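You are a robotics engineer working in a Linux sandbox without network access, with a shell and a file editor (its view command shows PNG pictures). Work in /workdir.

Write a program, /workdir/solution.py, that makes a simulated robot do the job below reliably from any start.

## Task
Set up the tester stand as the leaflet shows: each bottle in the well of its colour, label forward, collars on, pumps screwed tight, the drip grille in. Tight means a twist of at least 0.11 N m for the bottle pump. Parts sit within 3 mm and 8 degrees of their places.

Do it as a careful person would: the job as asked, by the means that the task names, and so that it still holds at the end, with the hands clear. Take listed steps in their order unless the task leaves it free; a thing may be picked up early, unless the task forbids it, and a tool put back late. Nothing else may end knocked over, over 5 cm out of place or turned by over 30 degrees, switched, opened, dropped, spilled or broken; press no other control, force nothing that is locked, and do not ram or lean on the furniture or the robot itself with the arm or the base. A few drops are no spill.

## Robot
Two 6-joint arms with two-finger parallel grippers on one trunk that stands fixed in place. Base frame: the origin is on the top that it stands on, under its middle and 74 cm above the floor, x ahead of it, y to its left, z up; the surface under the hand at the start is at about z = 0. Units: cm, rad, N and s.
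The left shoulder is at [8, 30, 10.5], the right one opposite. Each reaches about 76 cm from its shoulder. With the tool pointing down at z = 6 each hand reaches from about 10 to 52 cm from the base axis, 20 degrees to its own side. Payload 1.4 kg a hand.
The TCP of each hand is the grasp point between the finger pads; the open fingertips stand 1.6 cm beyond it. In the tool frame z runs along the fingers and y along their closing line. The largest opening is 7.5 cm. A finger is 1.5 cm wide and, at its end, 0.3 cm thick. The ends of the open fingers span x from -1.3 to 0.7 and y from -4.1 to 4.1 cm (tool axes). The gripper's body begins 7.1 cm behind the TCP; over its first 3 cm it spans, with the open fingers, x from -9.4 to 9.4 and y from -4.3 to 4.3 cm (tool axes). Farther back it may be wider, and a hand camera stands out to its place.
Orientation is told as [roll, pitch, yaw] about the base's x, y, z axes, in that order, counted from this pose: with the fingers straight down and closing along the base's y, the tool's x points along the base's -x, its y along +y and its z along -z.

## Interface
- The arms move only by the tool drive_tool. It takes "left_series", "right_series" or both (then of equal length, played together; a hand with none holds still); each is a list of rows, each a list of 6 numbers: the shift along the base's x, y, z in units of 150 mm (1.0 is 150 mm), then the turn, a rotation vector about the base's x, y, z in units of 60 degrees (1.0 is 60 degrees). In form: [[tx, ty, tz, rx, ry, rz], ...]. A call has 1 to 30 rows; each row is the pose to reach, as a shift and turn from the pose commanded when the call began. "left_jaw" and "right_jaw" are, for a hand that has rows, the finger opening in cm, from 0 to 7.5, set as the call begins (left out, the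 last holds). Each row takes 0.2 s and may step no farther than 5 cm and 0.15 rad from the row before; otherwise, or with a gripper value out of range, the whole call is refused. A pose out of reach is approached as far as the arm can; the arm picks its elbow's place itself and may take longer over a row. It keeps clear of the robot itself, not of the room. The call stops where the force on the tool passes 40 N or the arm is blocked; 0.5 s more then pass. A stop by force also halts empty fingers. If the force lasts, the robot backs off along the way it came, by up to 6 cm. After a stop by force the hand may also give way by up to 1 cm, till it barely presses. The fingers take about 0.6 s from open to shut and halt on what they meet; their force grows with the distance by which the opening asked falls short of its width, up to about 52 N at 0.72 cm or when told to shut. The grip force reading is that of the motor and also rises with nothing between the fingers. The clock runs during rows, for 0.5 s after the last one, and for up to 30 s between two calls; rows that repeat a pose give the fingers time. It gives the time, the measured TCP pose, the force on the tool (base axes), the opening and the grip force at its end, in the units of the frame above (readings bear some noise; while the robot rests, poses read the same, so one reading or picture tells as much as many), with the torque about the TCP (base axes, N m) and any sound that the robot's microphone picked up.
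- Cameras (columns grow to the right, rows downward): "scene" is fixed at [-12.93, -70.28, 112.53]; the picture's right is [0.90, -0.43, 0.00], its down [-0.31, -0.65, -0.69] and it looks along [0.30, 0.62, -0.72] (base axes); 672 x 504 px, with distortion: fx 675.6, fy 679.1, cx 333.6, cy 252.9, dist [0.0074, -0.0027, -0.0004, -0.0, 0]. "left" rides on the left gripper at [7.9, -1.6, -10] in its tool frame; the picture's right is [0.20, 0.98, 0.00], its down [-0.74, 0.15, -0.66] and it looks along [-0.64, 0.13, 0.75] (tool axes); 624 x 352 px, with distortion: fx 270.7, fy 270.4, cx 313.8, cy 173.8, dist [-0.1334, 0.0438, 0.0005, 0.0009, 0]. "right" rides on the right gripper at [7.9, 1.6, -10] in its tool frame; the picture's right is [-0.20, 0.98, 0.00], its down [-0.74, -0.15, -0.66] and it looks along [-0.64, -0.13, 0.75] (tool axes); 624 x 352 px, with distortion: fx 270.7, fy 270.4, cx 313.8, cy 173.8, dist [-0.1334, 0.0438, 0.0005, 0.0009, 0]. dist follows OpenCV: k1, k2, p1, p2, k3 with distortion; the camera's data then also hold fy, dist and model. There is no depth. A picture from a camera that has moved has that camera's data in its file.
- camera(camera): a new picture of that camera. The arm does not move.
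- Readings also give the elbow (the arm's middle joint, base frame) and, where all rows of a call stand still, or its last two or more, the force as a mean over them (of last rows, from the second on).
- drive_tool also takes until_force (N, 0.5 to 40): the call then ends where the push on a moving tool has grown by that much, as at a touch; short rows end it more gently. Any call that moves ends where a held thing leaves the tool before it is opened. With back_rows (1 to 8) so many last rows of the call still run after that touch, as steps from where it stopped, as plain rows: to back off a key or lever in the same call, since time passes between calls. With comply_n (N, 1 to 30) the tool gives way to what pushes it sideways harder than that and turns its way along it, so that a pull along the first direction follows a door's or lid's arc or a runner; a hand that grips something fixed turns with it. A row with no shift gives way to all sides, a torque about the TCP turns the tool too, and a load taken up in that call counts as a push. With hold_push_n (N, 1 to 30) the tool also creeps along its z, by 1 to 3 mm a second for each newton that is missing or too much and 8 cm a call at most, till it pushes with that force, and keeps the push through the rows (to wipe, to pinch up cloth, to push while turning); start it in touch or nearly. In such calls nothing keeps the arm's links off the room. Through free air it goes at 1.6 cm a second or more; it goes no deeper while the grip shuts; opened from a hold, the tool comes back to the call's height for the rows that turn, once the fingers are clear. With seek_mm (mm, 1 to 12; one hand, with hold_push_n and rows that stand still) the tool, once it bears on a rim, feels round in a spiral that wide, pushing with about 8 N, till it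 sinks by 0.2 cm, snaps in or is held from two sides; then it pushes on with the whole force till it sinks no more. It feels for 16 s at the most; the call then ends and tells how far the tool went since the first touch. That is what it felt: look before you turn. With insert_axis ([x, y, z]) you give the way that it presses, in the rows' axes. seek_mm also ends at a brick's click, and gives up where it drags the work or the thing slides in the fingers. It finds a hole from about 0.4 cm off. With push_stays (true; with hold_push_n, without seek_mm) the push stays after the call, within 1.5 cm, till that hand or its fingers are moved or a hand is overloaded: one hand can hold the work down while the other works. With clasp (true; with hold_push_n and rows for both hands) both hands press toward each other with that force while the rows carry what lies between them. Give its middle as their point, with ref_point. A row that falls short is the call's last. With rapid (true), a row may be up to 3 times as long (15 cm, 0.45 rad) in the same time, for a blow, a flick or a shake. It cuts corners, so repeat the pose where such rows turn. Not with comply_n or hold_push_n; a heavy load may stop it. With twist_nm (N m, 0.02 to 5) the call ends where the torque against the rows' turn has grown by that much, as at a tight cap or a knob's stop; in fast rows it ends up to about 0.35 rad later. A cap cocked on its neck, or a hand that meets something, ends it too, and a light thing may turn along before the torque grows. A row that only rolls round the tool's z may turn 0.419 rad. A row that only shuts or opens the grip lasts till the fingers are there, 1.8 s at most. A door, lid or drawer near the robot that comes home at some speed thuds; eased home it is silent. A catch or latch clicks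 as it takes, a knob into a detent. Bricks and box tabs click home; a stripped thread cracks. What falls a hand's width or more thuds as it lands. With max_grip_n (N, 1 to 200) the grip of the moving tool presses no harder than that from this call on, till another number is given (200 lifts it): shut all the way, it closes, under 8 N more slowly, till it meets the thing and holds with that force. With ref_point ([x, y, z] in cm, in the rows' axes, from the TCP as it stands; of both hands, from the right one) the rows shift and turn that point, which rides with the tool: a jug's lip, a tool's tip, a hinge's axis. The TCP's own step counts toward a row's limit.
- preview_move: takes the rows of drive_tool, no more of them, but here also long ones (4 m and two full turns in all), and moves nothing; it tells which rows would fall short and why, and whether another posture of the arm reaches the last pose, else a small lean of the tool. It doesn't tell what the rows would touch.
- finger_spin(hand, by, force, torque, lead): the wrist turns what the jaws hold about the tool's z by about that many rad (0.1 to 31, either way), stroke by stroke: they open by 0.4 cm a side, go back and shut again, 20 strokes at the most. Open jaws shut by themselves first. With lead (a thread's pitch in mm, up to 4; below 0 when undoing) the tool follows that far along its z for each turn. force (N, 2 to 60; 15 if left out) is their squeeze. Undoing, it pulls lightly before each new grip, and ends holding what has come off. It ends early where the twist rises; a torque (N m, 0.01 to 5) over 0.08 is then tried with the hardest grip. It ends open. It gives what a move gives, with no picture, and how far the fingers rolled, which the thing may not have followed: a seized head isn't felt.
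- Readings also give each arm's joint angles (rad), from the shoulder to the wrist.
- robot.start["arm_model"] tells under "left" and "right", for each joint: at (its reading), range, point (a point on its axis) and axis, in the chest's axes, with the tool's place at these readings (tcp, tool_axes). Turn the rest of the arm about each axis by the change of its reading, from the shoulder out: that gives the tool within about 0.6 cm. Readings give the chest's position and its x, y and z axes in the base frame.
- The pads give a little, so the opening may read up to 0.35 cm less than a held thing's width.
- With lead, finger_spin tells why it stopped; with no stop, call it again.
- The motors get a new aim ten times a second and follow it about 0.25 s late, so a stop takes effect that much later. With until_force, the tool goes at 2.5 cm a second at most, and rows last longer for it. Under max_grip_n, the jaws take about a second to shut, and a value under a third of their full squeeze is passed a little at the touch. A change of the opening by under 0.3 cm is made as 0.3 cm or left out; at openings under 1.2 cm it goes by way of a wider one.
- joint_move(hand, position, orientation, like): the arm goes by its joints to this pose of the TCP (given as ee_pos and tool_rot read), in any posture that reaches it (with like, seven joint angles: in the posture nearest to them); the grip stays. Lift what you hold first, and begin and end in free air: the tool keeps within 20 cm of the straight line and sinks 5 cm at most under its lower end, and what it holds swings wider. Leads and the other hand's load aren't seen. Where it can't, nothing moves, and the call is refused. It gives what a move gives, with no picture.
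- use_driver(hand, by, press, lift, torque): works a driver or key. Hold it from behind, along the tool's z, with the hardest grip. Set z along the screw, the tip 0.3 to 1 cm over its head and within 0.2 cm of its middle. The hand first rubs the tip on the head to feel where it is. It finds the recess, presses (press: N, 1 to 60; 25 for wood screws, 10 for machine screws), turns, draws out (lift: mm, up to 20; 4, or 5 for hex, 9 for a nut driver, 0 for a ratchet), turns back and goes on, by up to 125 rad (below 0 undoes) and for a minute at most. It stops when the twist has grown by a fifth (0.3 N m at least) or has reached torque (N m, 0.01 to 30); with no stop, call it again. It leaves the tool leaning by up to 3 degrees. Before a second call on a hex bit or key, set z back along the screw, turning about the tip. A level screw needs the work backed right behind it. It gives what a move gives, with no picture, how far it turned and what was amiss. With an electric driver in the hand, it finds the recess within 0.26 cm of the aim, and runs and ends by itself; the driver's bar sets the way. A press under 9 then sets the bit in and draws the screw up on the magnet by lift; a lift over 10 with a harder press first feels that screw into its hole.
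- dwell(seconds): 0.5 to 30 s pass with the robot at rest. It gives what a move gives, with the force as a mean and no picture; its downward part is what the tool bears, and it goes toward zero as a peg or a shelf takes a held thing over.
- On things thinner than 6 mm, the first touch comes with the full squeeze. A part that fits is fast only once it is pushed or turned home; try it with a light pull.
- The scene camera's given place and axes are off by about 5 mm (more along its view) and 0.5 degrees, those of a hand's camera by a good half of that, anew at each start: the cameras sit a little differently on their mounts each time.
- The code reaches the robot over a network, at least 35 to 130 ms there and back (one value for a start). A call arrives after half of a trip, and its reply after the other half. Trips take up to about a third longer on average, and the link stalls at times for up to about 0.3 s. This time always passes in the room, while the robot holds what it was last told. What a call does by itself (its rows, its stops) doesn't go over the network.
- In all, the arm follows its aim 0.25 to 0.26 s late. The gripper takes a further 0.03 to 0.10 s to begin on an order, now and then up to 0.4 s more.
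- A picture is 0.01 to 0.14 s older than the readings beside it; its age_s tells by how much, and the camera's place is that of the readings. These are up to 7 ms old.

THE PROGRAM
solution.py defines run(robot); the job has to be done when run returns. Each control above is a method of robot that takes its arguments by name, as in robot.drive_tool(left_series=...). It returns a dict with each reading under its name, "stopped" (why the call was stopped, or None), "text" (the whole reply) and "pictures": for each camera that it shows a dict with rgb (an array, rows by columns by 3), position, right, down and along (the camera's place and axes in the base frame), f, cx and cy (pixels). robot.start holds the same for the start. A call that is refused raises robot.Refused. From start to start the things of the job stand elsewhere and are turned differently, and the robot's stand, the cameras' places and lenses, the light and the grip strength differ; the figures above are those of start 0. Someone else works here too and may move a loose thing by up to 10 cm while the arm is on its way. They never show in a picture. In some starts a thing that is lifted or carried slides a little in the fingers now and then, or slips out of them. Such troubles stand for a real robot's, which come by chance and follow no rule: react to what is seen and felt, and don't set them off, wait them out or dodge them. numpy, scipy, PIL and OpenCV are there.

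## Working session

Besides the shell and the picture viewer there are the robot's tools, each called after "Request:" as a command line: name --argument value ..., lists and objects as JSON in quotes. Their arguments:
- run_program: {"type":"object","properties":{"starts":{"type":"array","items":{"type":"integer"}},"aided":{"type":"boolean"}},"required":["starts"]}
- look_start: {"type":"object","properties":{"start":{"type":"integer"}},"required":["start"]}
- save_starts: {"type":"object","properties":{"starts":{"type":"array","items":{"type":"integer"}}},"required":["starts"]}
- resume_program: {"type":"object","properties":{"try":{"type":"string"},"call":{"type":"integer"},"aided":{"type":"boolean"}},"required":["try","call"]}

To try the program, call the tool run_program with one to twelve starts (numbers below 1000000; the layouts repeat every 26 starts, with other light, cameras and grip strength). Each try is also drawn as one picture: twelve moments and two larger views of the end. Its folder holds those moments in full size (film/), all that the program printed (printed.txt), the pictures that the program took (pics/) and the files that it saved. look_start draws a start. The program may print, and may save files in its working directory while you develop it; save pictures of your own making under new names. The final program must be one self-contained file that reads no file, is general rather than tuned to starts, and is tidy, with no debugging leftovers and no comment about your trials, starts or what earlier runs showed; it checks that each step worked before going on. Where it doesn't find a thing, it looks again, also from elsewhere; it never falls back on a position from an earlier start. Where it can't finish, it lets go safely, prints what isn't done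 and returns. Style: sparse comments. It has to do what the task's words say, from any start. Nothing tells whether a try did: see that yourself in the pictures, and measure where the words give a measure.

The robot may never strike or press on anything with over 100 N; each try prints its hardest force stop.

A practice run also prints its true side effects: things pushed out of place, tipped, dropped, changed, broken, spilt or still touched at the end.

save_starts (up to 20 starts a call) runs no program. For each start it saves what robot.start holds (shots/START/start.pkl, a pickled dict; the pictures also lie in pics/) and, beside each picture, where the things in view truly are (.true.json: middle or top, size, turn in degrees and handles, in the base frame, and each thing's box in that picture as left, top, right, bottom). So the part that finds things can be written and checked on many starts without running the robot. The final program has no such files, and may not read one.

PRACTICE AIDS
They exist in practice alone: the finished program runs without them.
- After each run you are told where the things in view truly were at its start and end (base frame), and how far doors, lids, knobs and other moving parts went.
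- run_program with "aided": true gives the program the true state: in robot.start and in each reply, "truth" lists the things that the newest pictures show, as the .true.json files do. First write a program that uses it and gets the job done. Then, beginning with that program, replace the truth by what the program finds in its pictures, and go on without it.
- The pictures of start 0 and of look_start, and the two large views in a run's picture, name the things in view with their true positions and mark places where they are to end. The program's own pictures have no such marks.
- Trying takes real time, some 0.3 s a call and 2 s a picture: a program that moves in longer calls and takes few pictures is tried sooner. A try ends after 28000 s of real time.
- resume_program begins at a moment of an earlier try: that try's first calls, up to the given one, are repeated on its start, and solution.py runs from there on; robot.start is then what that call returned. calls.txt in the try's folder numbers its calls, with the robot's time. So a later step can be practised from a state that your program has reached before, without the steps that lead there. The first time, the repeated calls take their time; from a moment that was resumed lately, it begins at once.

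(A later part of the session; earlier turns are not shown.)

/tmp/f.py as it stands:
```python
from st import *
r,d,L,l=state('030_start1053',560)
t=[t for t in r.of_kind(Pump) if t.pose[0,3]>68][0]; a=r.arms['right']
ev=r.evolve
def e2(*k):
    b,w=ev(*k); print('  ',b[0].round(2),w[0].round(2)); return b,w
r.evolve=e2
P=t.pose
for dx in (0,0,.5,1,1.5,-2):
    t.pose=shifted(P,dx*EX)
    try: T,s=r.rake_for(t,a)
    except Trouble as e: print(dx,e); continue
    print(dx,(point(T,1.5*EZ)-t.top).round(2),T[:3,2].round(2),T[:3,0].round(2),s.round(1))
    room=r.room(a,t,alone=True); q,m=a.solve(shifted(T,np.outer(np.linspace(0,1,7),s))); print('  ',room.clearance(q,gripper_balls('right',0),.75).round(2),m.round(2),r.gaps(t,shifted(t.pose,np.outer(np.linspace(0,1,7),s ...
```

```bash
cd /workdir/dev; ls; wc -l p*.py; md5sum bak35/solution.py; for f in p0 p1 p2 p3 p4 p5 p6 p7 p8 p9 pa pb; do cmp $f.py bak35/$f.py; done; cat mk.sh; cat p0.py
```

```text
a1.py
a2.py
a3.py
a4.py
a4b.py
a5.py
a6.py
b1.py
b2.py
b3.py
b4.py
b5.py
b6.py
b7.py
b8.py
b9.py
ba0.py
bak19
bak20
bak21
bak23
bak30
bak34
bak35
bf.py
c1.py
c2.py
c3.py
c4.py
c5.py
c6.py
c7.py
c8.py
c9.py
cal.pkl
cal2.pkl
col.py
d1.py
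d2.py
dr.py
dv.py
e1.py
e10.py
e11.py
e2.py
e3.py
e4.py
e5.py
e6.py
e7.py
e8.py
e9.py
ed.py
f1.py
f2.py
fix.pkl
g1.py
g2.py
g3.py
h1.py
h2.py
ins.py
k1.py
k2.py
kin0.py
lf.py
lf2.py
lib.py
m1.py
m2.py
m3.py
m4.py
m5.py
mk.sh
mont.py
n1.py
n2.py
n3.py
n4.py
o1.py
o2.py
p0.py
p1.py
p2.py
p3.py
p4.py
p5.py
p6.py
p7.py
p8.py
p9.py
pa.py
pb.py
pin.py
q.py
s1.py
s2.py
s3.py
sheet.py
sl.py
smoke.py
sp.py
sp2.py
st.py
stands.pkl
t1.py
t2.py
tb.py
tr.py
u.py
v.py
w1.py
w2.py
w3.py
x0.py
x1.py
   182 p0.py
   321 p1.py
   435 p2.py
   121 p3.py
   248 p4.py
   269 p5.py
   213 p6.py
   320 p7.py
   245 p8.py
   216 p9.py
   120 pa.py
   245 pb.py
    13 pin.py
  2948 total
34d89e0ccf0913a6c3633e1a0b3517a6  bak35/solution.py
#!/bin/sh
cd /workdir/dev; cat p[0-9a-c].py > ../solution.py; for f in "$@"; do echo >> ../solution.py; echo >> ../solution.py; cat $f >> ../solution.py; done; python -m py_compile ../solution.py; rm -rf ../__pycache__
"""Sets up the tester stand: grille, bottles, collars and pumps, in the leaflet's order.

Lengths are in cm, angles in rad; a pose is a 4 x 4 matrix in the base frame.
"""
import contextlib
import itertools
import math
from collections import namedtuple
from functools import cached_property

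import cv2
import numpy as np
from scipy import ndimage
from scipy.sparse.csgraph import dijkstra
from scipy.spatial.distance import cdist
from scipy.spatial.transform import Rotation

PI = math.pi
DEG = PI / 180
EX, EY, EZ = np.eye(3)
HANDS = ("left", "right")


# ---------------------------------------------------------------- geometry

def norm(v):
    return np.linalg.norm(v, axis=-1)


def unit(v):
    v = np.asarray(v, float)
    return v / np.maximum(norm(v), 1e-9)[..., None]


def wrap(angle):
    return (angle + PI) % (2 * PI) - PI


def rot(vector):
    return Rotation.from_rotvec(vector).as_matrix()


def rotvec(matrix):
    return Rotation.from_matrix(matrix[..., :3, :3]).as_rotvec()


def pose(position=(0, 0, 0), axes=np.eye(3)):
    position, axes = np.asarray(position, float), np.asarray(axes, float)
    out = np.zeros(np.broadcast_shapes(position.shape[:-1], axes.shape[:-2]) + (4, 4))
    out[..., :3, :3], out[..., :3, 3], out[..., 3, 3] = axes, position, 1
    return out


def flat(x, y, yaw=0.0, z=0.0):
    return pose((x, y, z), rot(EZ * yaw))


def inv(t):
    back = np.swapaxes(t[..., :3, :3], -1, -2)
    return pose(-(back @ t[..., :3, 3:])[..., 0], back)


def carry(t, points):
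    return np.asarray(points, float) @ np.swapaxes(t[..., :3, :3], -1, -2) + t[..., None, :3, 3]


def point(t, p):
    return t[..., :3, :3] @ np.asarray(p, float) + t[..., :3, 3]


def yaw_of(t):
    return math.atan2(t[1, 0], t[0, 0])


def angle_between(a, b):
    return np.arccos(np.clip(np.sum(unit(a) * unit(b), -1), -1, 1))


def axes_from(z, x):
    z = unit(z)
    y = unit(np.cross(z, x))
    return np.stack([np.cross(y, z), y, z + 0 * y], -1)


def shifted(t, shift):
    return pose(t[..., :3, 3] + shift, t[..., :3, :3])


def turned(t, vector, about):
    r = rot(vector)
    return pose(about - r @ np.asarray(about, float), r) @ t


def nudged(t, step):
    """The pose moved by step: a shift and a turn in its own axes."""
    return t @ pose(step[:3], rot(step[3:]))


def step_between(a, b):
    d = inv(a) @ b
    return np.concatenate([d[..., :3, 3], rotvec(d)], -1)


def blend(a, b, shares):
    shares = np.asarray(shares, float)[:, None]
    turn = rotvec(b[:3, :3] @ a[:3, :3].T)
    return pose(a[:3, 3] + shares * (b[:3, 3] - a[:3, 3]), rot(shares * turn) @ a[:3, :3])


def grid(*axes):
    return np.stack(np.meshgrid(*axes, indexing="ij"), -1).reshape(-1, len(axes)).astype(float)


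def circle(radius, z, count=24):
    a = np.arange(count) * 2 * PI / count
    return np.stack([radius * np.cos(a), radius * np.sin(a), z + 0 * a], -1)


# ---------------------------------------------------------------- kinematics

TOOL_DOWN = np.diag([-1.0, 1.0, -1.0])
FLANGE_TO_TOOL = pose((16.63, 0, -4.4), [[0, 0, 1], [0, 1, 0], [-1, 0, 0]])
UPPER_ARM, FOREARM, WRIST = 26.4, (24.5, 6.0), 7.4
BASES = {"left": np.array([6.0, 30.0, 10.5]), "right": np.array([6.0, -30.0, 10.5])}
LOWER = np.array([-2.58, -1.536, 0.035, -1.536, -1.536, -2.059])
UPPER = np.array([2.58, 2.059, 3.054, 1.536, 1.536, 2.059])


def joints_read(hand, angles):
    """Readings as (swing, shoulder, elbow, pitch, side, roll), the same senses for both arms."""
    side = 1 if hand == "right" else -1
    a = angles
    return np.array([side * a[0], a[1], a[3], a[4], side * (PI / 2 - a[5]), side * a[6]])


def hinge(axis, angle, position=(0, 0, 0)):
    i, j = (axis + 1) % 3, (axis + 2) % 3
    out = np.zeros(np.shape(angle) + (4, 4))
    out[..., i, i] = out[..., j, j] = np.cos(angle)
    out[..., j, i], out[..., i, j] = np.sin(angle), -np.sin(angle)
    out[..., axis, axis] = out[..., 3, 3] = 1
    out[..., :3, 3] = position
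    return out


def links(hand, q):
    """The poses of the six links and of the tool."""
    q = np.moveaxis(np.asarray(q, float), -1, 0)
    out = [hinge(2, q[0], BASES[hand])]
    for step in (hinge(1, q[1], (2, 0, 0)), hinge(1, q[2] - PI / 2, (0, 0, UPPER_ARM)),
                 hinge(1, q[3], (FOREARM[0], 0, FOREARM[1])), hinge(2, q[4], (WRIST, 0, 0)),
                 hinge(0, q[5]), FLANGE_TO_TOOL):
        out.append(out[-1] @ step)
    return out


def forward(hand, q):
    return links(hand, q)[-1]


def inverse(hand, tool, zeros=0.0):
    """Joint angles for tool poses, and how far they stay inside their ranges (below 0: out of reach)."""
    flange = tool @ inv(FLANGE_TO_TOOL)
    w = flange[..., :3, 3] - BASES[hand]
    swing = np.arctan2(w[..., 1], w[..., 0])
    r = (hinge(2, -swing) @ flange)[..., :3, :3]
    side = np.arcsin(np.clip(r[..., 1, 0], -1, 1))
    pitch = np.arctan2(-r[..., 2, 0], r[..., 0, 0])
    roll = np.arctan2(-r[..., 1, 2], r[..., 1, 1])
    out = np.hypot(w[..., 0], w[..., 1]) - 2 - WRIST * np.cos(pitch)
    up = w[..., 2] + WRIST * np.sin(pitch)
    fore, crook = math.hypot(*FOREARM), math.atan2(FOREARM[1], FOREARM[0])
    cosine = (out ** 2 + up ** 2 - UPPER_ARM ** 2 - fore ** 2) / (2 * UPPER_ARM * fore)
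    bend = np.arccos(np.clip(cosine, -1, 1))
    shoulder = np.arctan2(out, up) - np.arctan2(fore * np.sin(bend), UPPER_ARM + fore * np.cos(bend))
    elbow = bend + crook
    q = np.stack([swing, shoulder, elbow, pitch - shoulder - elbow + PI / 2, side, roll], -1)
    return q, np.minimum(slack(q - zeros), 0.3 * (bend - 0.08) - np.maximum(cosine - 1, 0))


def slack(q):
    return np.minimum(q - LOWER, UPPER - q).min(-1)
```

```bash
cd /workdir/dev; cat p3.py; cat p4.py
```

```text
# ---------------------------------------------------------------- calibration

class Calibration:
    """The cameras' true mounts, the joints' true zeros and the stand's place, from pictures of stand and fingers."""

    PARTS = {"left": 0, "right": 12, "scene": 24, "stand": 30}
    MOUNT = [0.17, 0.19, 0.45, 0.005, 0.005, 0.005]
    ZEROS = [0.02, 0.012, 0.015, 0.055, 0.04, 0.07]
    SPREAD = np.array((MOUNT + ZEROS) * 2 + [0.5, 0.5, 1.0, 0.009, 0.009, 0.009, 3, 3, 0.12])
    PLAY = np.array([0.0025, 0.001, 0.0015, 0.002, 0.004, 0.002])
    FLOOR = np.diag(np.array([0.04, 0.04, 0.04, 0.001, 0.001, 0.001]) ** 2)

    def __init__(self, given):
        self.given, self.sightings, self.origin = given, [], np.eye(4)
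        self.x, self.covariance = np.zeros(33), np.diag(self.SPREAD ** 2)
        self.anchors = np.zeros(33), np.diag(self.SPREAD ** -2)

    def mount(self, camera, x=None):
        k = self.PARTS[camera]
        return nudged(self.given[camera], (self.x if x is None else x)[k:k + 6])

    def zeros(self, hand, x=None):
        k = self.PARTS[hand] + 6
        return (self.x if x is None else x)[k:k + 6]

    def count(self, camera):
        return sum(sighting[0] == camera for sighting in self.sightings)

    def stand(self, x=None):
        return self.origin @ flat(*(self.x if x is None else x)[30:])

    def camera(self, camera, q, x=None):
        if camera == "scene":
            return self.mount(camera, x) + np.zeros(np.shape(q)[:-1] + (4, 4))
        return forward(camera, q + self.zeros(camera, x)) @ self.mount(camera, x)

    def apparent(self, camera, q, assumed, x=None):
        """Where the stand seems to be in a picture whose camera is assumed at that pose."""
        return assumed @ inv(self.camera(camera, q, x)) @ self.stand(x)

    def slopes(self, camera, q, assumed):
        here, k = self.apparent(camera, q, assumed), self.PARTS[camera]
        out = np.zeros(here.shape[:-2] + (6, 33))
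        for i in [*range(k, k + (6 if camera == "scene" else 12)), 30, 31, 32]:
            out[..., i] = displacement(here, self.apparent(camera, q, assumed, self.x + 1e-4 * np.eye(33)[i])) / 1e-4
        return here, out

    def noise(self, camera, slopes):
        if camera == "scene":
            return 4 * self.FLOOR
        joints = slopes[:, self.PARTS[camera] + 6:][:, :6] * self.PLAY
        return joints @ joints.T + self.FLOOR

    def see_fingers(self, hand, pictures):
        """Finds the camera's mount from pictures of the open, empty fingers."""
        k, given = self.PARTS[hand], self.given[hand]
        places = [picture.pose for picture in pictures]
        masks = [picture.hidden for picture in pictures]
        for picture in pictures:
            picture.pose, picture.hidden = given, np.zeros_like(picture.hidden)
        slopes = np.array([displacement(np.eye(4), given @ inv(nudged(given, 1e-4 * e))) / 1e-4 for e in np.eye(6)]).T
        spread = slopes @ np.diag(self.SPREAD[k:k + 6] ** 2) @ slopes.T
        fit = Fit(lambda edges: draw_fingers(edges, pictures[0].width), np.eye(4), pictures, spread, (16, 10, 6, 3, 2, 2))
        for picture, place, mask in zip(pictures, places, masks):
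            picture.pose, picture.hidden = place, mask
        if fit.quality > 0.35:
            information = slopes.T @ fit.information @ slopes / max(1.0, fit.support / 80)
            self.anchors[0][k:k + 6] = step_between(given, inv(fit.pose) @ given)
            self.anchors[1][k:k + 6, k:k + 6] = information + np.diag(self.SPREAD[k:k + 6] ** -2)
            self.solve()
        return fit.quality > 0.35

    def see_stand(self, picture, draw, covers=None):
        """Fits the stand in a picture, learns from it and sets the picture's pose to match."""
        camera, q = picture.camera, picture.q
        picture.pose = self.camera(camera, q)
        start, slopes = self.slopes(camera, q, picture.pose)
        noise = self.noise(camera, slopes)
        spread = slopes @ self.covariance @ slopes.T + 4 * noise
        root = np.linalg.cholesky(spread)
        marks = Stand.TAGS
        uv = picture.project(carry(start, marks))
        if not picture.shows(uv).any():
            return False
        doubt = math.sqrt(sum(np.mean(norm(picture.project(carry(displaced(start, d), marks)) - uv)[picture.shows(uv)] ** 2)
                              for d in root.T))
        reaches = [r for r in (26, 16, 10, 6) if r < 3.5 * doubt] + [4, 3, 2, 2]
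        best, random = None, np.random.default_rng(0)
        for attempt in range(16 if doubt > 14 else 6 if doubt > 4 else 1):
            guess = displaced(start, root @ random.normal(size=6) * (attempt > 0))
            fit = Fit(draw, guess, [picture], spread, reaches, start, covers)
            best = fit if best is None or fit.support > best.support else best
            if best.quality > 0.7:
                break
        if best.support < (50 if doubt > 6 else 20) or best.quality < (0.5 if doubt > 6 else 0.35) or best.strain > 5:
            return False
        blur = np.linalg.inv(best.information + 1e-3 * np.linalg.inv(spread))
        measured = displaced(start, (spread + blur) @ np.linalg.solve(spread, displacement(start, best.pose)))
        self.sightings.append((camera, q, picture.pose, measured, np.linalg.inv(blur + noise)))
        self.solve()
        picture.pose = self.stand() @ inv(best.pose) @ picture.pose
        return True

    def solve(self):
        for _ in range(2):
            centre, stiffness = self.anchors
            stiffness, pull = stiffness.copy(), stiffness @ (self.x - centre)
            for camera in ("left", "right", "scene"):
                own = [s[1:] for s in self.sightings if s[0] == camera][-1 if camera == "scene" else -60:]
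                if own:
                    q, assumed, measured, weight = map(np.array, zip(*own))
                    here, slopes = self.slopes(camera, q, assumed)
                    miss = displacement(measured, here)
                    if len(own) > 4:
                        weight = weight / (1 + np.einsum("ni,nij,nj->n", miss, weight, miss) / 25)[:, None, None]
                    stiffness += np.einsum("nia,nij,njb->ab", slopes, weight, slopes, optimize=True)
                    pull += np.einsum("nia,nij,nj->a", slopes, weight, miss)
            self.covariance = np.linalg.inv(stiffness)
            self.x = self.x - self.covariance @ pull


# ---------------------------------------------------------------- keeping clear

FAR = 4.0
MAST = np.array([(0, 0, 2, 6.0)] + [(-0.25 * z, 0, z, 4.0) for z in range(6, 60, 5)])


def distance_to(solid, points):
    d = np.abs((points - solid.frame[:3, 3]) @ solid.frame[:3, :3]) - solid.half
    x, y = d[..., 0] + solid.radius, d[..., 1] + solid.radius
    side = np.hypot(np.maximum(x, 0), np.maximum(y, 0)) + np.minimum(np.maximum(x, y), 0) - solid.radius
    return np.hypot(np.maximum(side, 0), np.maximum(d[..., 2], 0)) + np.minimum(np.maximum(side, d[..., 2]), 0)


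class Room:
    """What one arm has to keep clear of: things, and the balls of the mast and the other arm."""

    def __init__(self, hand, things, balls, ground=0.0):
        self.hand, self.balls, self.ground = hand, balls, ground
        self.solids = [(solid, thing.MARGIN * (k == 0)) for thing in things for k, solid in enumerate(thing.solids())]

    def gaps(self, balls):
        """For each set of balls, the least distance to anything but the table, up to FAR."""
        shape, balls = balls.shape[:-1], balls.reshape(-1, 4)
        gaps = np.full(len(balls), FAR)
        low, high = (balls[:, :3] - balls[:, 3:] - FAR).T.copy(), (balls[:, :3] + balls[:, 3:] + FAR).T.copy()

        def near(centre, size):
            a, b = centre - size, centre + size
            k = np.flatnonzero((low[2] < b[2]) & (low[1] < b[1]) & (high[1] > a[1]))
            return k[(low[0, k] < b[0]) & (high[0, k] > a[0])]

        for solid, margin in self.solids:
            k = near(solid.frame[:3, 3], np.abs(solid.frame[:3, :3]) @ solid.half)
            if len(k):
                gaps[k] = np.minimum(gaps[k], distance_to(solid, balls[k, :3]) - balls[k, 3] - margin)
        for group in self.balls:
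            a, b = (group[:, :3] - group[:, 3:]).min(0), (group[:, :3] + group[:, 3:]).max(0)
            k = near((a + b) / 2, (b - a) / 2)
            if len(k):
                gaps[k] = np.minimum(gaps[k], (cdist(balls[k, :3], group[:, :3]) - group[:, 3]).min(1) - balls[k, 3])
        return gaps.reshape(shape).min(-1)

    def clearance(self, q, at_tool, table=0.0):
        """The arm's least distance to the room and to itself; the table counts as that much farther unless it is hit."""
        if not len(q):
            return np.zeros(0)
        balls = arm_balls(self.hand, q, at_tool)
        own = sum(map(len, LINK_BALLS.values()))
        hand = balls[:, own:]
        column = np.hypot(norm(hand[..., :2] - BASES[self.hand][:2]), np.maximum(hand[..., 2] - 12, 0)) - 7.3 - hand[..., 3]
        folded = norm(hand[:, ::3, None, :3] - balls[:, None, :8, :3]) - hand[:, ::3, None, 3] - balls[:, None, :8, 3]
        tip = forward(self.hand, q)[:, None, :3, 3]
        balls[..., 3] += 0.04 * np.clip(norm(balls[..., :3] - tip) - 3, 0, 25)
        floor = (balls[:, own - 5:, 2] - balls[:, own - 5:, 3]).min(1) - self.ground
        return np.min([self.gaps(balls), floor + table * (floor > -0.05), column.min(1), folded.min((1, 2)) + 0.5], 0)


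def travel(a, b):
    """Roughly how many rows it takes from one posture to another."""
    return norm((b - a) * (11, 10, 9, 7, 7, 6))


def route(room, start, goal, at_tool, pool, cruise, upright=None):
    """Postures that lead clear of the room from start to goal, at the height cruise where that is no long way round."""
    hand = room.hand
    ends = room.clearance(np.array([start, goal]), at_tool, 0.5)

    def between(a, b):
        return a + (b - a) * np.linspace(0, 1, 3 + int(2.2 * travel(a, b)))[:, None]

    def passable(q):
        tools = forward(hand, q)
        grown = [gap - 0.25 + 0.12 * travel(end, q) for gap, end in zip(ends, (start, goal))]
        good = room.clearance(q, at_tool, 0.5) >= np.minimum(2.2, np.minimum(*grown))
        return good if upright is None else good & (tools[:, 2, :3] @ upright[0] > math.cos(upright[1]))

    raised = [end + (0, -lift, bend, pitch, 0, 0) for end in (start, (start + goal) / 2, goal) for lift, bend, pitch in
              ((0.06, 0, 0.06), (0.12, 0, 0.1), (0.25, 0, 0.1), (0.3, -0.15, 0.1), (0.45, 0.1, 0.1), (0.5, -0.2, 0.2))]
    nearest = pool[np.argsort(travel(start, pool) + travel(goal, pool))]
    for count in (6, 60, 160):
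        nodes = np.r_[raised, nearest[:3 * count:3]]
        nodes = nodes[slack(nodes) > 0.1]
        nodes = np.r_[[start, goal], nodes[passable(nodes)] if len(nodes) else nodes]
        heights = [carry(forward(hand, nodes[:, None] * share + nodes * (1 - share)), at_tool[::9, :3])[..., 2].min(-1)
                   for share in (0.17, 0.5, 0.83)]
        toll = np.interp(heights, (0, cruise, 50), (0.15 * cruise, 0, 1.5)).mean(0)
        cost = travel(nodes[:, None], nodes) * (1 + toll) + 3
        known = set()
        for _ in range(40 + count):
            before = dijkstra(cost, indices=0, return_predecessors=True)[1]
            if before[1] < 0:
                break
            way = [1]
            while way[0]:
                way.insert(0, before[way[0]])
            for a, b in zip(way, way[1:]):
                if (a, b) not in known and not passable(between(nodes[a], nodes[b])).all():
                    cost[a, b] = cost[b, a] = np.inf
                    break
                known.add((a, b))
            else:
                return nodes[way[1:]]
    return None


# ---------------------------------------------------------------- driving an arm

class Trouble(Exception):
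    """A step did not work; it is looked at and tried anew."""


class HemmedIn(Trouble):
    def __init__(self, arm):
        super().__init__(f"the {arm.hand} arm finds no free way")
        self.arm = arm


class Arm:
    """Joint angles are true ones unless they are called readings; the aim is what the motors are reckoned to be told."""

    def __init__(self, robot, hand, calibration):
        self.robot, self.hand, self.calibration = robot, hand, calibration
        self.read(robot.start)
        self.aim, self.lost, self.sharp, self.setbacks = self.reading.copy(), True, 1.0, 0
        self.load, self.grip, self.seized, self.span = None, np.eye(4), np.eye(4), 0.0
        self.error, self.parked = np.eye(4), False

    def read(self, reply):
        self.reply, hand = reply, self.hand
        axes = Rotation.from_euler("xyz", reply[hand + "_tool_rot"]).as_matrix() @ TOOL_DOWN
        self.shown = pose(reply[hand + "_ee_pos"], axes)
        self.reading = inverse(hand, self.shown)[0]
        joints = joints_read(hand, reply[hand + "_joint angles"])
        if np.abs(self.reading - joints).max() > 0.02:
            self.reading = joints
        self.width, self.force = reply[hand + "_gripper_width"], norm(reply[hand + "_contact_force"])

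    @property
    def zeros(self):
        return self.calibration.zeros(self.hand)

    @property
    def q(self):
        return self.reading + self.zeros

    @property
    def tool(self):
        return self.error @ forward(self.hand, self.q)

    def solve(self, tools):
        return inverse(self.hand, tools, self.zeros)

    def balls(self, width=None):
        balls = gripper_balls(self.hand, self.width if width is None else width)
        if self.load is None:
            return balls
        return np.r_[balls, np.c_[carry(self.grip, self.load.skin), np.zeros(len(self.load.skin))]]

    def friction(self, q):
        """How far each joint stays behind its aim; the shoulder's share grows with the weight that it bears."""
        frames = links(self.hand, q)
        lever = sum(share * norm(frames[k][..., :2, 3] - BASES[self.hand][:2])
                    for k, share in ((2, 0.18), (3, 0.36), (5, 0.36), (6, 0.1)))
        out = np.tile([0.0055, 0, 0.014, 0.0125, 0.0145, 0.012], (len(q), 1))
        out[:, 1] = 0.0008 * np.maximum(lever - 4, 6)
        return out

    def send(self, aims, jaw=None, **options):
        aims = list(np.clip(aims, LOWER + 0.003, UPPER - 0.003))
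        chain, k = [self.aim] + aims, 0
        while k < len(chain) - 1:
            step = displacement(*forward(self.hand, chain[k:k + 2]))
            if norm(step[:3]) > 4.9 or norm(step[3:]) > 0.147:
                chain.insert(k + 1, (chain[k] + chain[k + 1]) / 2)
            else:
                k += 1
        if jaw is not None:
            options[self.hand + "_jaw"] = float(np.clip(jaw, 0, 7.5))
        for part in np.array_split(chain[1:], (len(chain) + 28) // 30):
            rows = displacement(forward(self.hand, self.aim), forward(self.hand, part)) / np.repeat([15, PI / 3], 3)
            self.read(self.robot.drive_tool(**{self.hand + "_series": rows.tolist()}, **options))
            self.aim = part[-1]
            if self.reply["stopped"]:
                self.aim, self.lost = self.reading.copy(), True
                return self.reply["stopped"]
        return None

    def lead(self, path):
        """The aims for a path of postures: past each by what the joints' friction takes."""
        path = np.array(path) - self.zeros
        senses, sense = [], np.zeros(6)
        for step in np.diff(np.r_[[self.reading], path], axis=0):
            sense = np.where(np.abs(step) > 0.0012 / min(len(path), 4), np.sign(step), sense)
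            senses.append(sense)
        return path + self.friction(path) * np.array(senses), sense

    def follow(self, path, free=True, **options):
        """Drives through postures, one a row; in free air, where it ends tells what the aim truly is."""
        aims, sense = self.lead(path)
        stopped = self.send(np.r_[aims, aims[-1:]], **options)
        if stopped:
            raise Trouble(f"the {self.hand} arm was stopped: {stopped}")
        if free and self.force < 16:
            lag, friction = self.aim - self.reading, self.friction(self.reading[None])[0]
            short = np.where(sense != 0, lag - friction * sense, lag - np.clip(lag, -friction, friction))
            self.aim = self.aim - short * np.where(self.lost | (np.abs(short) > 0.011), 0.9, 0.45)
            self.lost = False

    def glide(self, postures, pace=1.0, **options):
        path = [self.q]
        for q in postures:
            tools = forward(self.hand, path[-1] + (q - path[-1]) * np.linspace(0, 1, 9)[:, None])
            steps = displacement(tools[:-1], tools[1:])
            rows = 8 * max(norm(steps[:, :3]).max() / 4.6, norm(steps[:, 3:]).max() / 0.138)
            rows = max(rows, np.abs(q - path[-1]).max() / 0.2) / pace
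            path += list(np.linspace(path[-1], q, 2 + int(rows))[1:]) + [q]
        self.follow(path[1:-1], **options)

    def line(self, tool, speed=8.0, exact=True, **options):
        """Drives straight to a pose of the tool, at that many cm a second; unless exact, joints may stop at their ends."""
        step = displacement(self.tool, tool)
        rows = 1 + int(5 * max(norm(step[:3]), 20 * norm(step[3:])) / speed)
        path, margin = self.solve(inv(self.error) @ blend(self.tool, tool, np.arange(1, rows + 1) / rows))
        if exact and margin.min() < -0.03:
            raise Trouble(f"the {self.hand} arm can't reach so far")
        self.follow(path, **options)

    def miss(self, tool, marks, weights=(1, 1, 0.4)):
        """How far the worst of some points of the tool is from where that pose has it."""
        return norm((carry(self.tool, marks) - carry(tool, marks)) * weights).max()

    def settle(self, tool, within, marks=np.outer([-3, 1], EZ), weights=(1, 1, 0.4)):
        for _ in range(4):
            if self.miss(tool, marks, weights) < within or self.force > 16:
                break
            self.line(tool)

    def jaws(self, width, force=200):
        if self.send([self.aim], width, max_grip_n=force):
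            raise Trouble(f"the {self.hand} fingers were stopped")

    def let_go(self, width):
        self.load = None
        if self.send([self.aim], width, max_grip_n=200):
            self.jaws(width)
        self.aim, self.lost = self.reading.copy(), True
```

```bash
cd /workdir/dev; cat p6.py; sed -n 395,435p p2.py
```

```text
# ---------------------------------------------------------------- the robot in its room

def posture_pool(hand, count=2500):
    """Postures spread over the space above the table, with the tool between straight down and level."""
    random = np.random.default_rng(1)
    swing, out, z, turn = (random.uniform(*ends, 12 * count) for ends in ((-2.4, 2.4), (12, 62), (14, 36), (-2.1, 2.1)))
    swing *= np.where(np.arange(len(swing)) % 2, 1.0, 0.6)
    lean = np.c_[random.normal(0, 0.35, len(z)), -random.uniform(-0.45, 1.15, len(z)), 0 * z]
    tools = hinge(2, swing, BASES[hand] * (1, 1, 0)) @ pose(np.c_[out, 0 * z, z], rot(lean) @ leaning(turn, 0 * z))
    q, margin = inverse(hand, tools)
    return q[margin > 0.14][:count]


def has_flats(thing, grip):
    """Whether the pads lie on flat sides of the thing, not on a round part."""
    return isinstance(thing, Grille) or (isinstance(thing, Bottle) and point(inv(grip), PADS)[2] < Bottle.SHOULDER)


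def squeezed(thing, grip):
    """The thing's pose in the tool's frame once the pads have centred the part between them and squared it up."""
    part = min(thing.SOLIDS, key=lambda solid: distance_to(solid, point(inv(grip), PADS))).frame
    axes = (grip @ part)[:3, :3]
    closing = axes[1] * (1, 1, isinstance(thing, Grille))
    closing = closing * (np.abs(closing) == np.abs(closing).max()) if has_flats(thing, grip) else closing
    grip = turned(grip, np.cross(axes @ unit(closing), EY), PADS)
    return shifted(grip, -(grip @ part)[1, 3] * EY)


def slipped(tool, grip, swings, slides, asides=(0,)):
    """The grip after the thing has swung between the pads, and slid down and across them."""
    down = -tool[2, :3] * (1, 0, 1)
    return [shifted(turned(grip, swing * EY, PADS), slide * down + aside * np.cross(down, EY))
            for swing, slide, aside in grid(swings, slides, asides)]


def in_grip(thing, tool, grip, slide):
    """How a held thing may lie otherwise than thought: it slides along the pads, swings between them, spins."""
    place = tool @ grip
    arm = place[:3, 3] - point(tool, PADS)
    skew = 0.008 + 0.08 * slide * isinstance(thing, Pump)
    sizes = np.array([slide, 0.05, slide, skew, 0.25 * slide, skew])
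    spin = 0 if has_flats(thing, grip) or isinstance(thing, Collar) else 0.03 + 0.2 * slide
    ways = [np.r_[axis, 0, 0, 0] for axis in tool[:3, :3].T] + [np.r_[np.cross(axis, arm), axis] for axis in tool[:3, :3].T]
    ways = np.c_[np.array(ways).T * sizes, np.r_[0, 0, 0, spin * place[:3, 2]]]
    return ways @ ways.T


class Rig:
    """The arms and cameras, and what is known of the things round them."""

    def __init__(self, robot):
        self.robot, self.calibration = robot, Calibration({})
        self.arms = {hand: Arm(robot, hand, self.calibration) for hand in HANDS}
        self.pools = {hand: posture_pool(hand) for hand in HANDS}
        self.stand, self.fixtures, self.things = None, [], []
        for camera, data in robot.start["pictures"].items():
            mount = Picture(data).given
            self.calibration.given[camera] = inv(self.arms[camera].shown) @ mount if camera in HANDS else mount

    def other(self, arm):
        return self.arms["right" if arm.hand == "left" else "left"]

    def standing(self, *without):
        held = [arm.load for arm in self.arms.values()]
        return [t for t in [self.stand] + self.fixtures + self.things if t and t not in held and t not in without]

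    def seated(self, kind):
        return [thing for thing in self.things if isinstance(thing, kind) and thing.seated]

    def loose(self, *without):
        return [thing for thing in self.standing(self.stand, *self.fixtures, *without) if not thing.seated]

    def gaps(self, thing, places, others):
        """How far the thing would be from the others at each place."""
        points = carry(places, thing.skin)
        return Room(None, others, []).gaps(np.concatenate([points, 0 * points[..., :1]], -1))

    def room(self, arm, *without, alone=False):
        other = self.other(arm)
        balls = [MAST, np.array([(*BASES[other.hand][:2], z, 7.5) for z in (3, 11)])]
        if not alone:
            balls.append(arm_balls(other.hand, other.q, other.balls()[::2] + (0, 0, 0, 1.2)))
        all_bottles_known = sum(isinstance(thing, Bottle) and thing.merit > 1 for thing in self.things) == len(COLOURS)
        return Room(arm.hand, self.standing(*without), balls, 0.0 if all_bottles_known or alone else 10.3)

    def covers(self, *without):
        held = [s for arm in self.arms.values() if arm.load and arm.load not in without
                for s in arm.load.solids(arm.tool @ arm.grip)]
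        return Covers([s for thing in self.standing(*without) if thing.sure for s in thing.solids()] + held)

    def develop(self, camera, data):
        picture, arm = Picture(data, camera), self.arms.get(camera)
        if arm:
            reading, _ = inverse(camera, picture.given @ inv(self.calibration.given[camera]))
            arm.reading = reading if np.abs(reading - arm.reading).max() < 0.02 else arm.reading
            picture.q, picture.width, picture.pose = arm.reading, arm.width, self.calibration.mount(camera)
            for cloud in finger_clouds(arm.width):
                picture.hide(cloud, 3)
            picture.hidden[296:] = picture.hidden[282:, 170:450] = 1
        picture.pose = self.calibration.camera(camera, picture.q)
        picture.hide_balls(MAST, 1)
        for each in self.arms.values():
            picture.hide(corners(block(5, 5, 0, 11, 5, flat(*BASES[each.hand][:2]))), 1)
            balls = arm_balls(each.hand, each.q, gripper_balls(each.hand, each.width)[-24:])
            picture.hide_balls(balls[:8] if each is arm else balls, 2)
            if each is not arm:
                for cloud in finger_clouds(each.width):
                    picture.hide(carry(each.tool, cloud), 4)
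        return picture

    def offset_of(self, bottle, picture, spread):
        """How far off its place a seated bottle's neck seems in the picture, going by the other seated parts too."""
        parts = [(part, self.covers(part)) for part in self.standing()
                 if part.seated and isinstance(part, (Bottle, Collar))
                 and picture.shows(picture.project(carry(part.pose, part.skin))).any()]
        neck = bottle.pose @ pose(10.5 * EZ)

        def draw(edges):
            for part, covers in parts:
                edges.include(part.draw, inv(neck) @ part.pose, 1.0 if part is bottle else 0.4,
                              lambda eye, points: ~covers.block(point(neck, eye), carry(neck, points)))

        best = None
        for start in shifted(neck, np.outer([0, 1, -1], 1.2 * spread * EZ)):
            fit = Fit(draw, start, [picture], np.repeat([spread, 0.005], 3), (9, 5, 3, 2, 2), neck)
            best = fit if best is None or fit.support > 1.05 * best.support else best
            if best.quality > 0.7:
                break
        return (best.pose - neck)[:3, 3] * (best.quality > 0.35 and best.support > 12)

    def look(self, camera, bottle=None):
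        """A new picture; where it shows the stand, or that seated bottle, it tells where camera and hand truly are."""
        picture, arm = self.develop(camera, self.robot.camera(camera=camera)["pictures"][camera]), self.arms.get(camera)
        placed = self.stand and self.calibration.see_stand(picture, self.stand.draw, self.covers(self.stand))
        if placed:
            shift, self.stand.pose = self.calibration.stand() @ inv(self.stand.pose), self.calibration.stand()
            for thing in self.standing(self.stand):
                thing.pose = shift @ thing.pose
        if arm:
            reckoned = picture.pose[:3, 3]
            picture.pose = picture.pose if placed else arm.error @ picture.pose
            if bottle:
                drift = picture.pose[:3, 3] - self.offset_of(bottle, picture, 0.15 if placed else 0.35) - reckoned
                picture.pose = pose(reckoned + unit(drift) * min(norm(drift), 0.8), picture.pose[:3, :3])
            picture.tool = picture.pose @ inv(self.calibration.mount(camera))
            arm.error = picture.tool @ inv(forward(camera, arm.q))
        return picture

    def see_load(self, arm, picture):
        """Finds how the held thing lies in the hand, where it may have slid or swung; tells whether it was seen there."""
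        thing, tool, covers = arm.load, picture.tool, self.covers(arm.load)
        thing.pose = tool @ arm.grip

        def fit(grip, slide, reaches):
            return Fit(thing.draw, tool @ grip, [picture], in_grip(thing, tool, grip, slide),
                       np.minimum(reaches, thing.FINEST), covers=covers)

        def worth(fit):
            """A pump that is tilted toward the camera looks much like one that is tilted away."""
            return fit.support - 50 * isinstance(thing, Pump) * angle_between(fit.pose[:3, 2], (tool @ arm.seized)[:3, 2])

        def search(starts):
            return max((fit(start, 0.35, (12, 7, 4, 3, 2)) for start in starts), key=worth)

        best, starts, tall = fit(arm.seized, 0.07, (4, 3, 2, 2)), [arm.seized], isinstance(thing, Bottle)
        if best.quality < 0.85 * arm.sharp:
            swing = min(0.45, 3 / norm(thing.skin).max())
            starts = slipped(tool, arm.seized, np.linspace(-swing, swing, 5), [0, 0.7, 1.5][:2 + tall])
            if isinstance(thing, Grille):
                starts = [squeezed(thing, inv(tool) @ align_grille(picture, tool @ start)) for start in starts[::2]]
        other = search(starts)
        if max(best.quality, other.quality) < 0.5 and best.share > 0.2 and not isinstance(thing, Grille):
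            starts = slipped(tool, arm.seized, np.arange(-4, 5) * 0.2, np.arange(6 if tall else 2) * 0.8, [-1.1, 0, 1.1])
            far = search(starts + ([] if tall else thing.variants(arm.seized)))
            other = far if far.quality > 0.55 and far.support > 22 else other
        moved = worth(other) > 1.1 * best.support + 2 and other.quality > 0.4
        if moved:
            best, grip = other, inv(tool) @ other.pose
            arm.seized = grip if isinstance(thing, Pump) else squeezed(thing, grip)
        seen = best.quality > 0.3 and best.support > 8
        if seen and moved and isinstance(thing, Grille):
            shift = pose((count_slots(picture, best.pose, covers) or 0) * EX)
            if abs(shift[0, 3]) < 3:
                best.pose, arm.seized = best.pose @ shift, arm.seized @ shift
        if seen:
            arm.grip, arm.sharp = inv(tool) @ best.pose, best.quality if moved else max(best.quality, 0.9 * arm.sharp)
        thing.pose = tool @ arm.grip
        return seen

    def go(self, arm, goal, jaw=None, upright=None):
        """Takes the arm to a posture, clear of everything, with the other arm out of the way."""
        self.park(self.other(arm))
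        self.steer(arm, goal, jaw, upright)

    def steer(self, arm, goal, jaw=None, upright=None):
        balls = arm.balls() if jaw is None or abs(jaw - arm.width) < 1 else np.r_[finger_balls(jaw)[::2], arm.balls()]
        way = route(self.room(arm), arm.q, goal, balls, self.pools[arm.hand], 5 if arm.load else 13, upright)
        if way is None:
            raise HemmedIn(arm)
        arm.error, arm.parked = np.eye(4), False
        arm.glide(way, jaw=jaw)

    def resting(self, arm, swing):
        outward = hinge(2, swing * np.sign(BASES[arm.hand][1]), BASES[arm.hand] * (1, 1, 0))
        return arm.solve(outward @ pose((25, 0, 21), leaning([0], [0.3])[0]))[0]

    def park(self, arm):
        if not arm.parked:
            postures = np.array([self.resting(arm, swing) for swing in (0.8, 1.2, 0.4, 1.6)])
            self.steer(arm, postures[self.room(arm).clearance(postures, arm.balls()).round(1).argmax()])
            arm.parked = True
def draw_fingers(edges, width):
    for side in (-1, 1):
        ends = (FINGER + (0, width / 2, 0)) * (1, side, 1)
        for i, j in ((0, 1), (1, 2), (2, 3), (4, 5), (5, 6)):
            z = (ends[i, 2] + ends[j, 2]) / 2
            inner = (-0.3, side * (width / 2 + 0.15), z - 0.5) if i < 4 else (0.7, side * (width / 2 + 0.2), z)
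            edges.line(ends[i], ends[j], np.array(inner), "dark", 0.15 if i in (0, 1, 4) else 0.3)


def finger_clouds(width):
    tip = [(0.5, 0, 1.65), (0.8, 0.25, 1.45), (-0.4, 0, 1.5), (-0.4, 0.25, 1.45),
           (0.8, 0, -1.4), (0.8, 0.7, -1.4), (-2.7, 0, -1.4), (-2.7, 0.7, -1.4)]
    root = tip[4:] + [(0.9, 0, -7), (0.9, 2.5, -5.6), (0.9, 2.5, -7), (-7.2, 0, -7), (-7.2, 2.5, -7)]
    return [(np.array(piece) + (0, width / 2, 0)) * (1, side, 1) for piece in (tip, root) for side in (-1, 1)]


def finger_balls(width):
    """Balls (x, y, z, radius) that fill the fingers, in the tool's frame."""
    return np.array([(x, side * (width + thick) / 2, z, thick / 2) for side in (-1, 1)
                     for z, far, near, thick, count in FINGER_CUTS
                     for x in np.linspace(far + thick / 2, near - thick / 2, count)])


def gripper_balls(hand, width):
    balls = [(x, y, -8.4, 1.7) for x in (-7.9, -5.4, -3, -0.6) for y in (-2.9, 0, 2.9)]
    aside = -1.7 if hand == "left" else 1.7
    balls += [(x, aside * x / 8.6, -11.8, 1.2) for x in (1, 3.5, 6)] + [(8.6, aside, -10.9, 2.0)]
    edges = [(-8.8, y, -7.7, 0.7) for y in np.linspace(-3.6, 3.6, 5)]
    edges += [(-7.5, side * (width / 2 + y), -6.1, 0.6) for side in (-1, 1) for y in (0.6, 1.8)]
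    return np.r_[edges, finger_balls(width), balls]


def moved_balls(frames, balls):
    balls = np.asarray(balls, float)
    centres = carry(frames, balls[:, :3])
    return np.concatenate([centres, np.broadcast_to(balls[:, 3:], centres.shape[:-1] + (1,))], -1)


def arm_balls(hand, q, at_tool):
    frames = links(hand, q)
    return np.concatenate([moved_balls(frames[k], balls) for k, balls in (*LINK_BALLS.items(), (6, at_tool))], -2)
```

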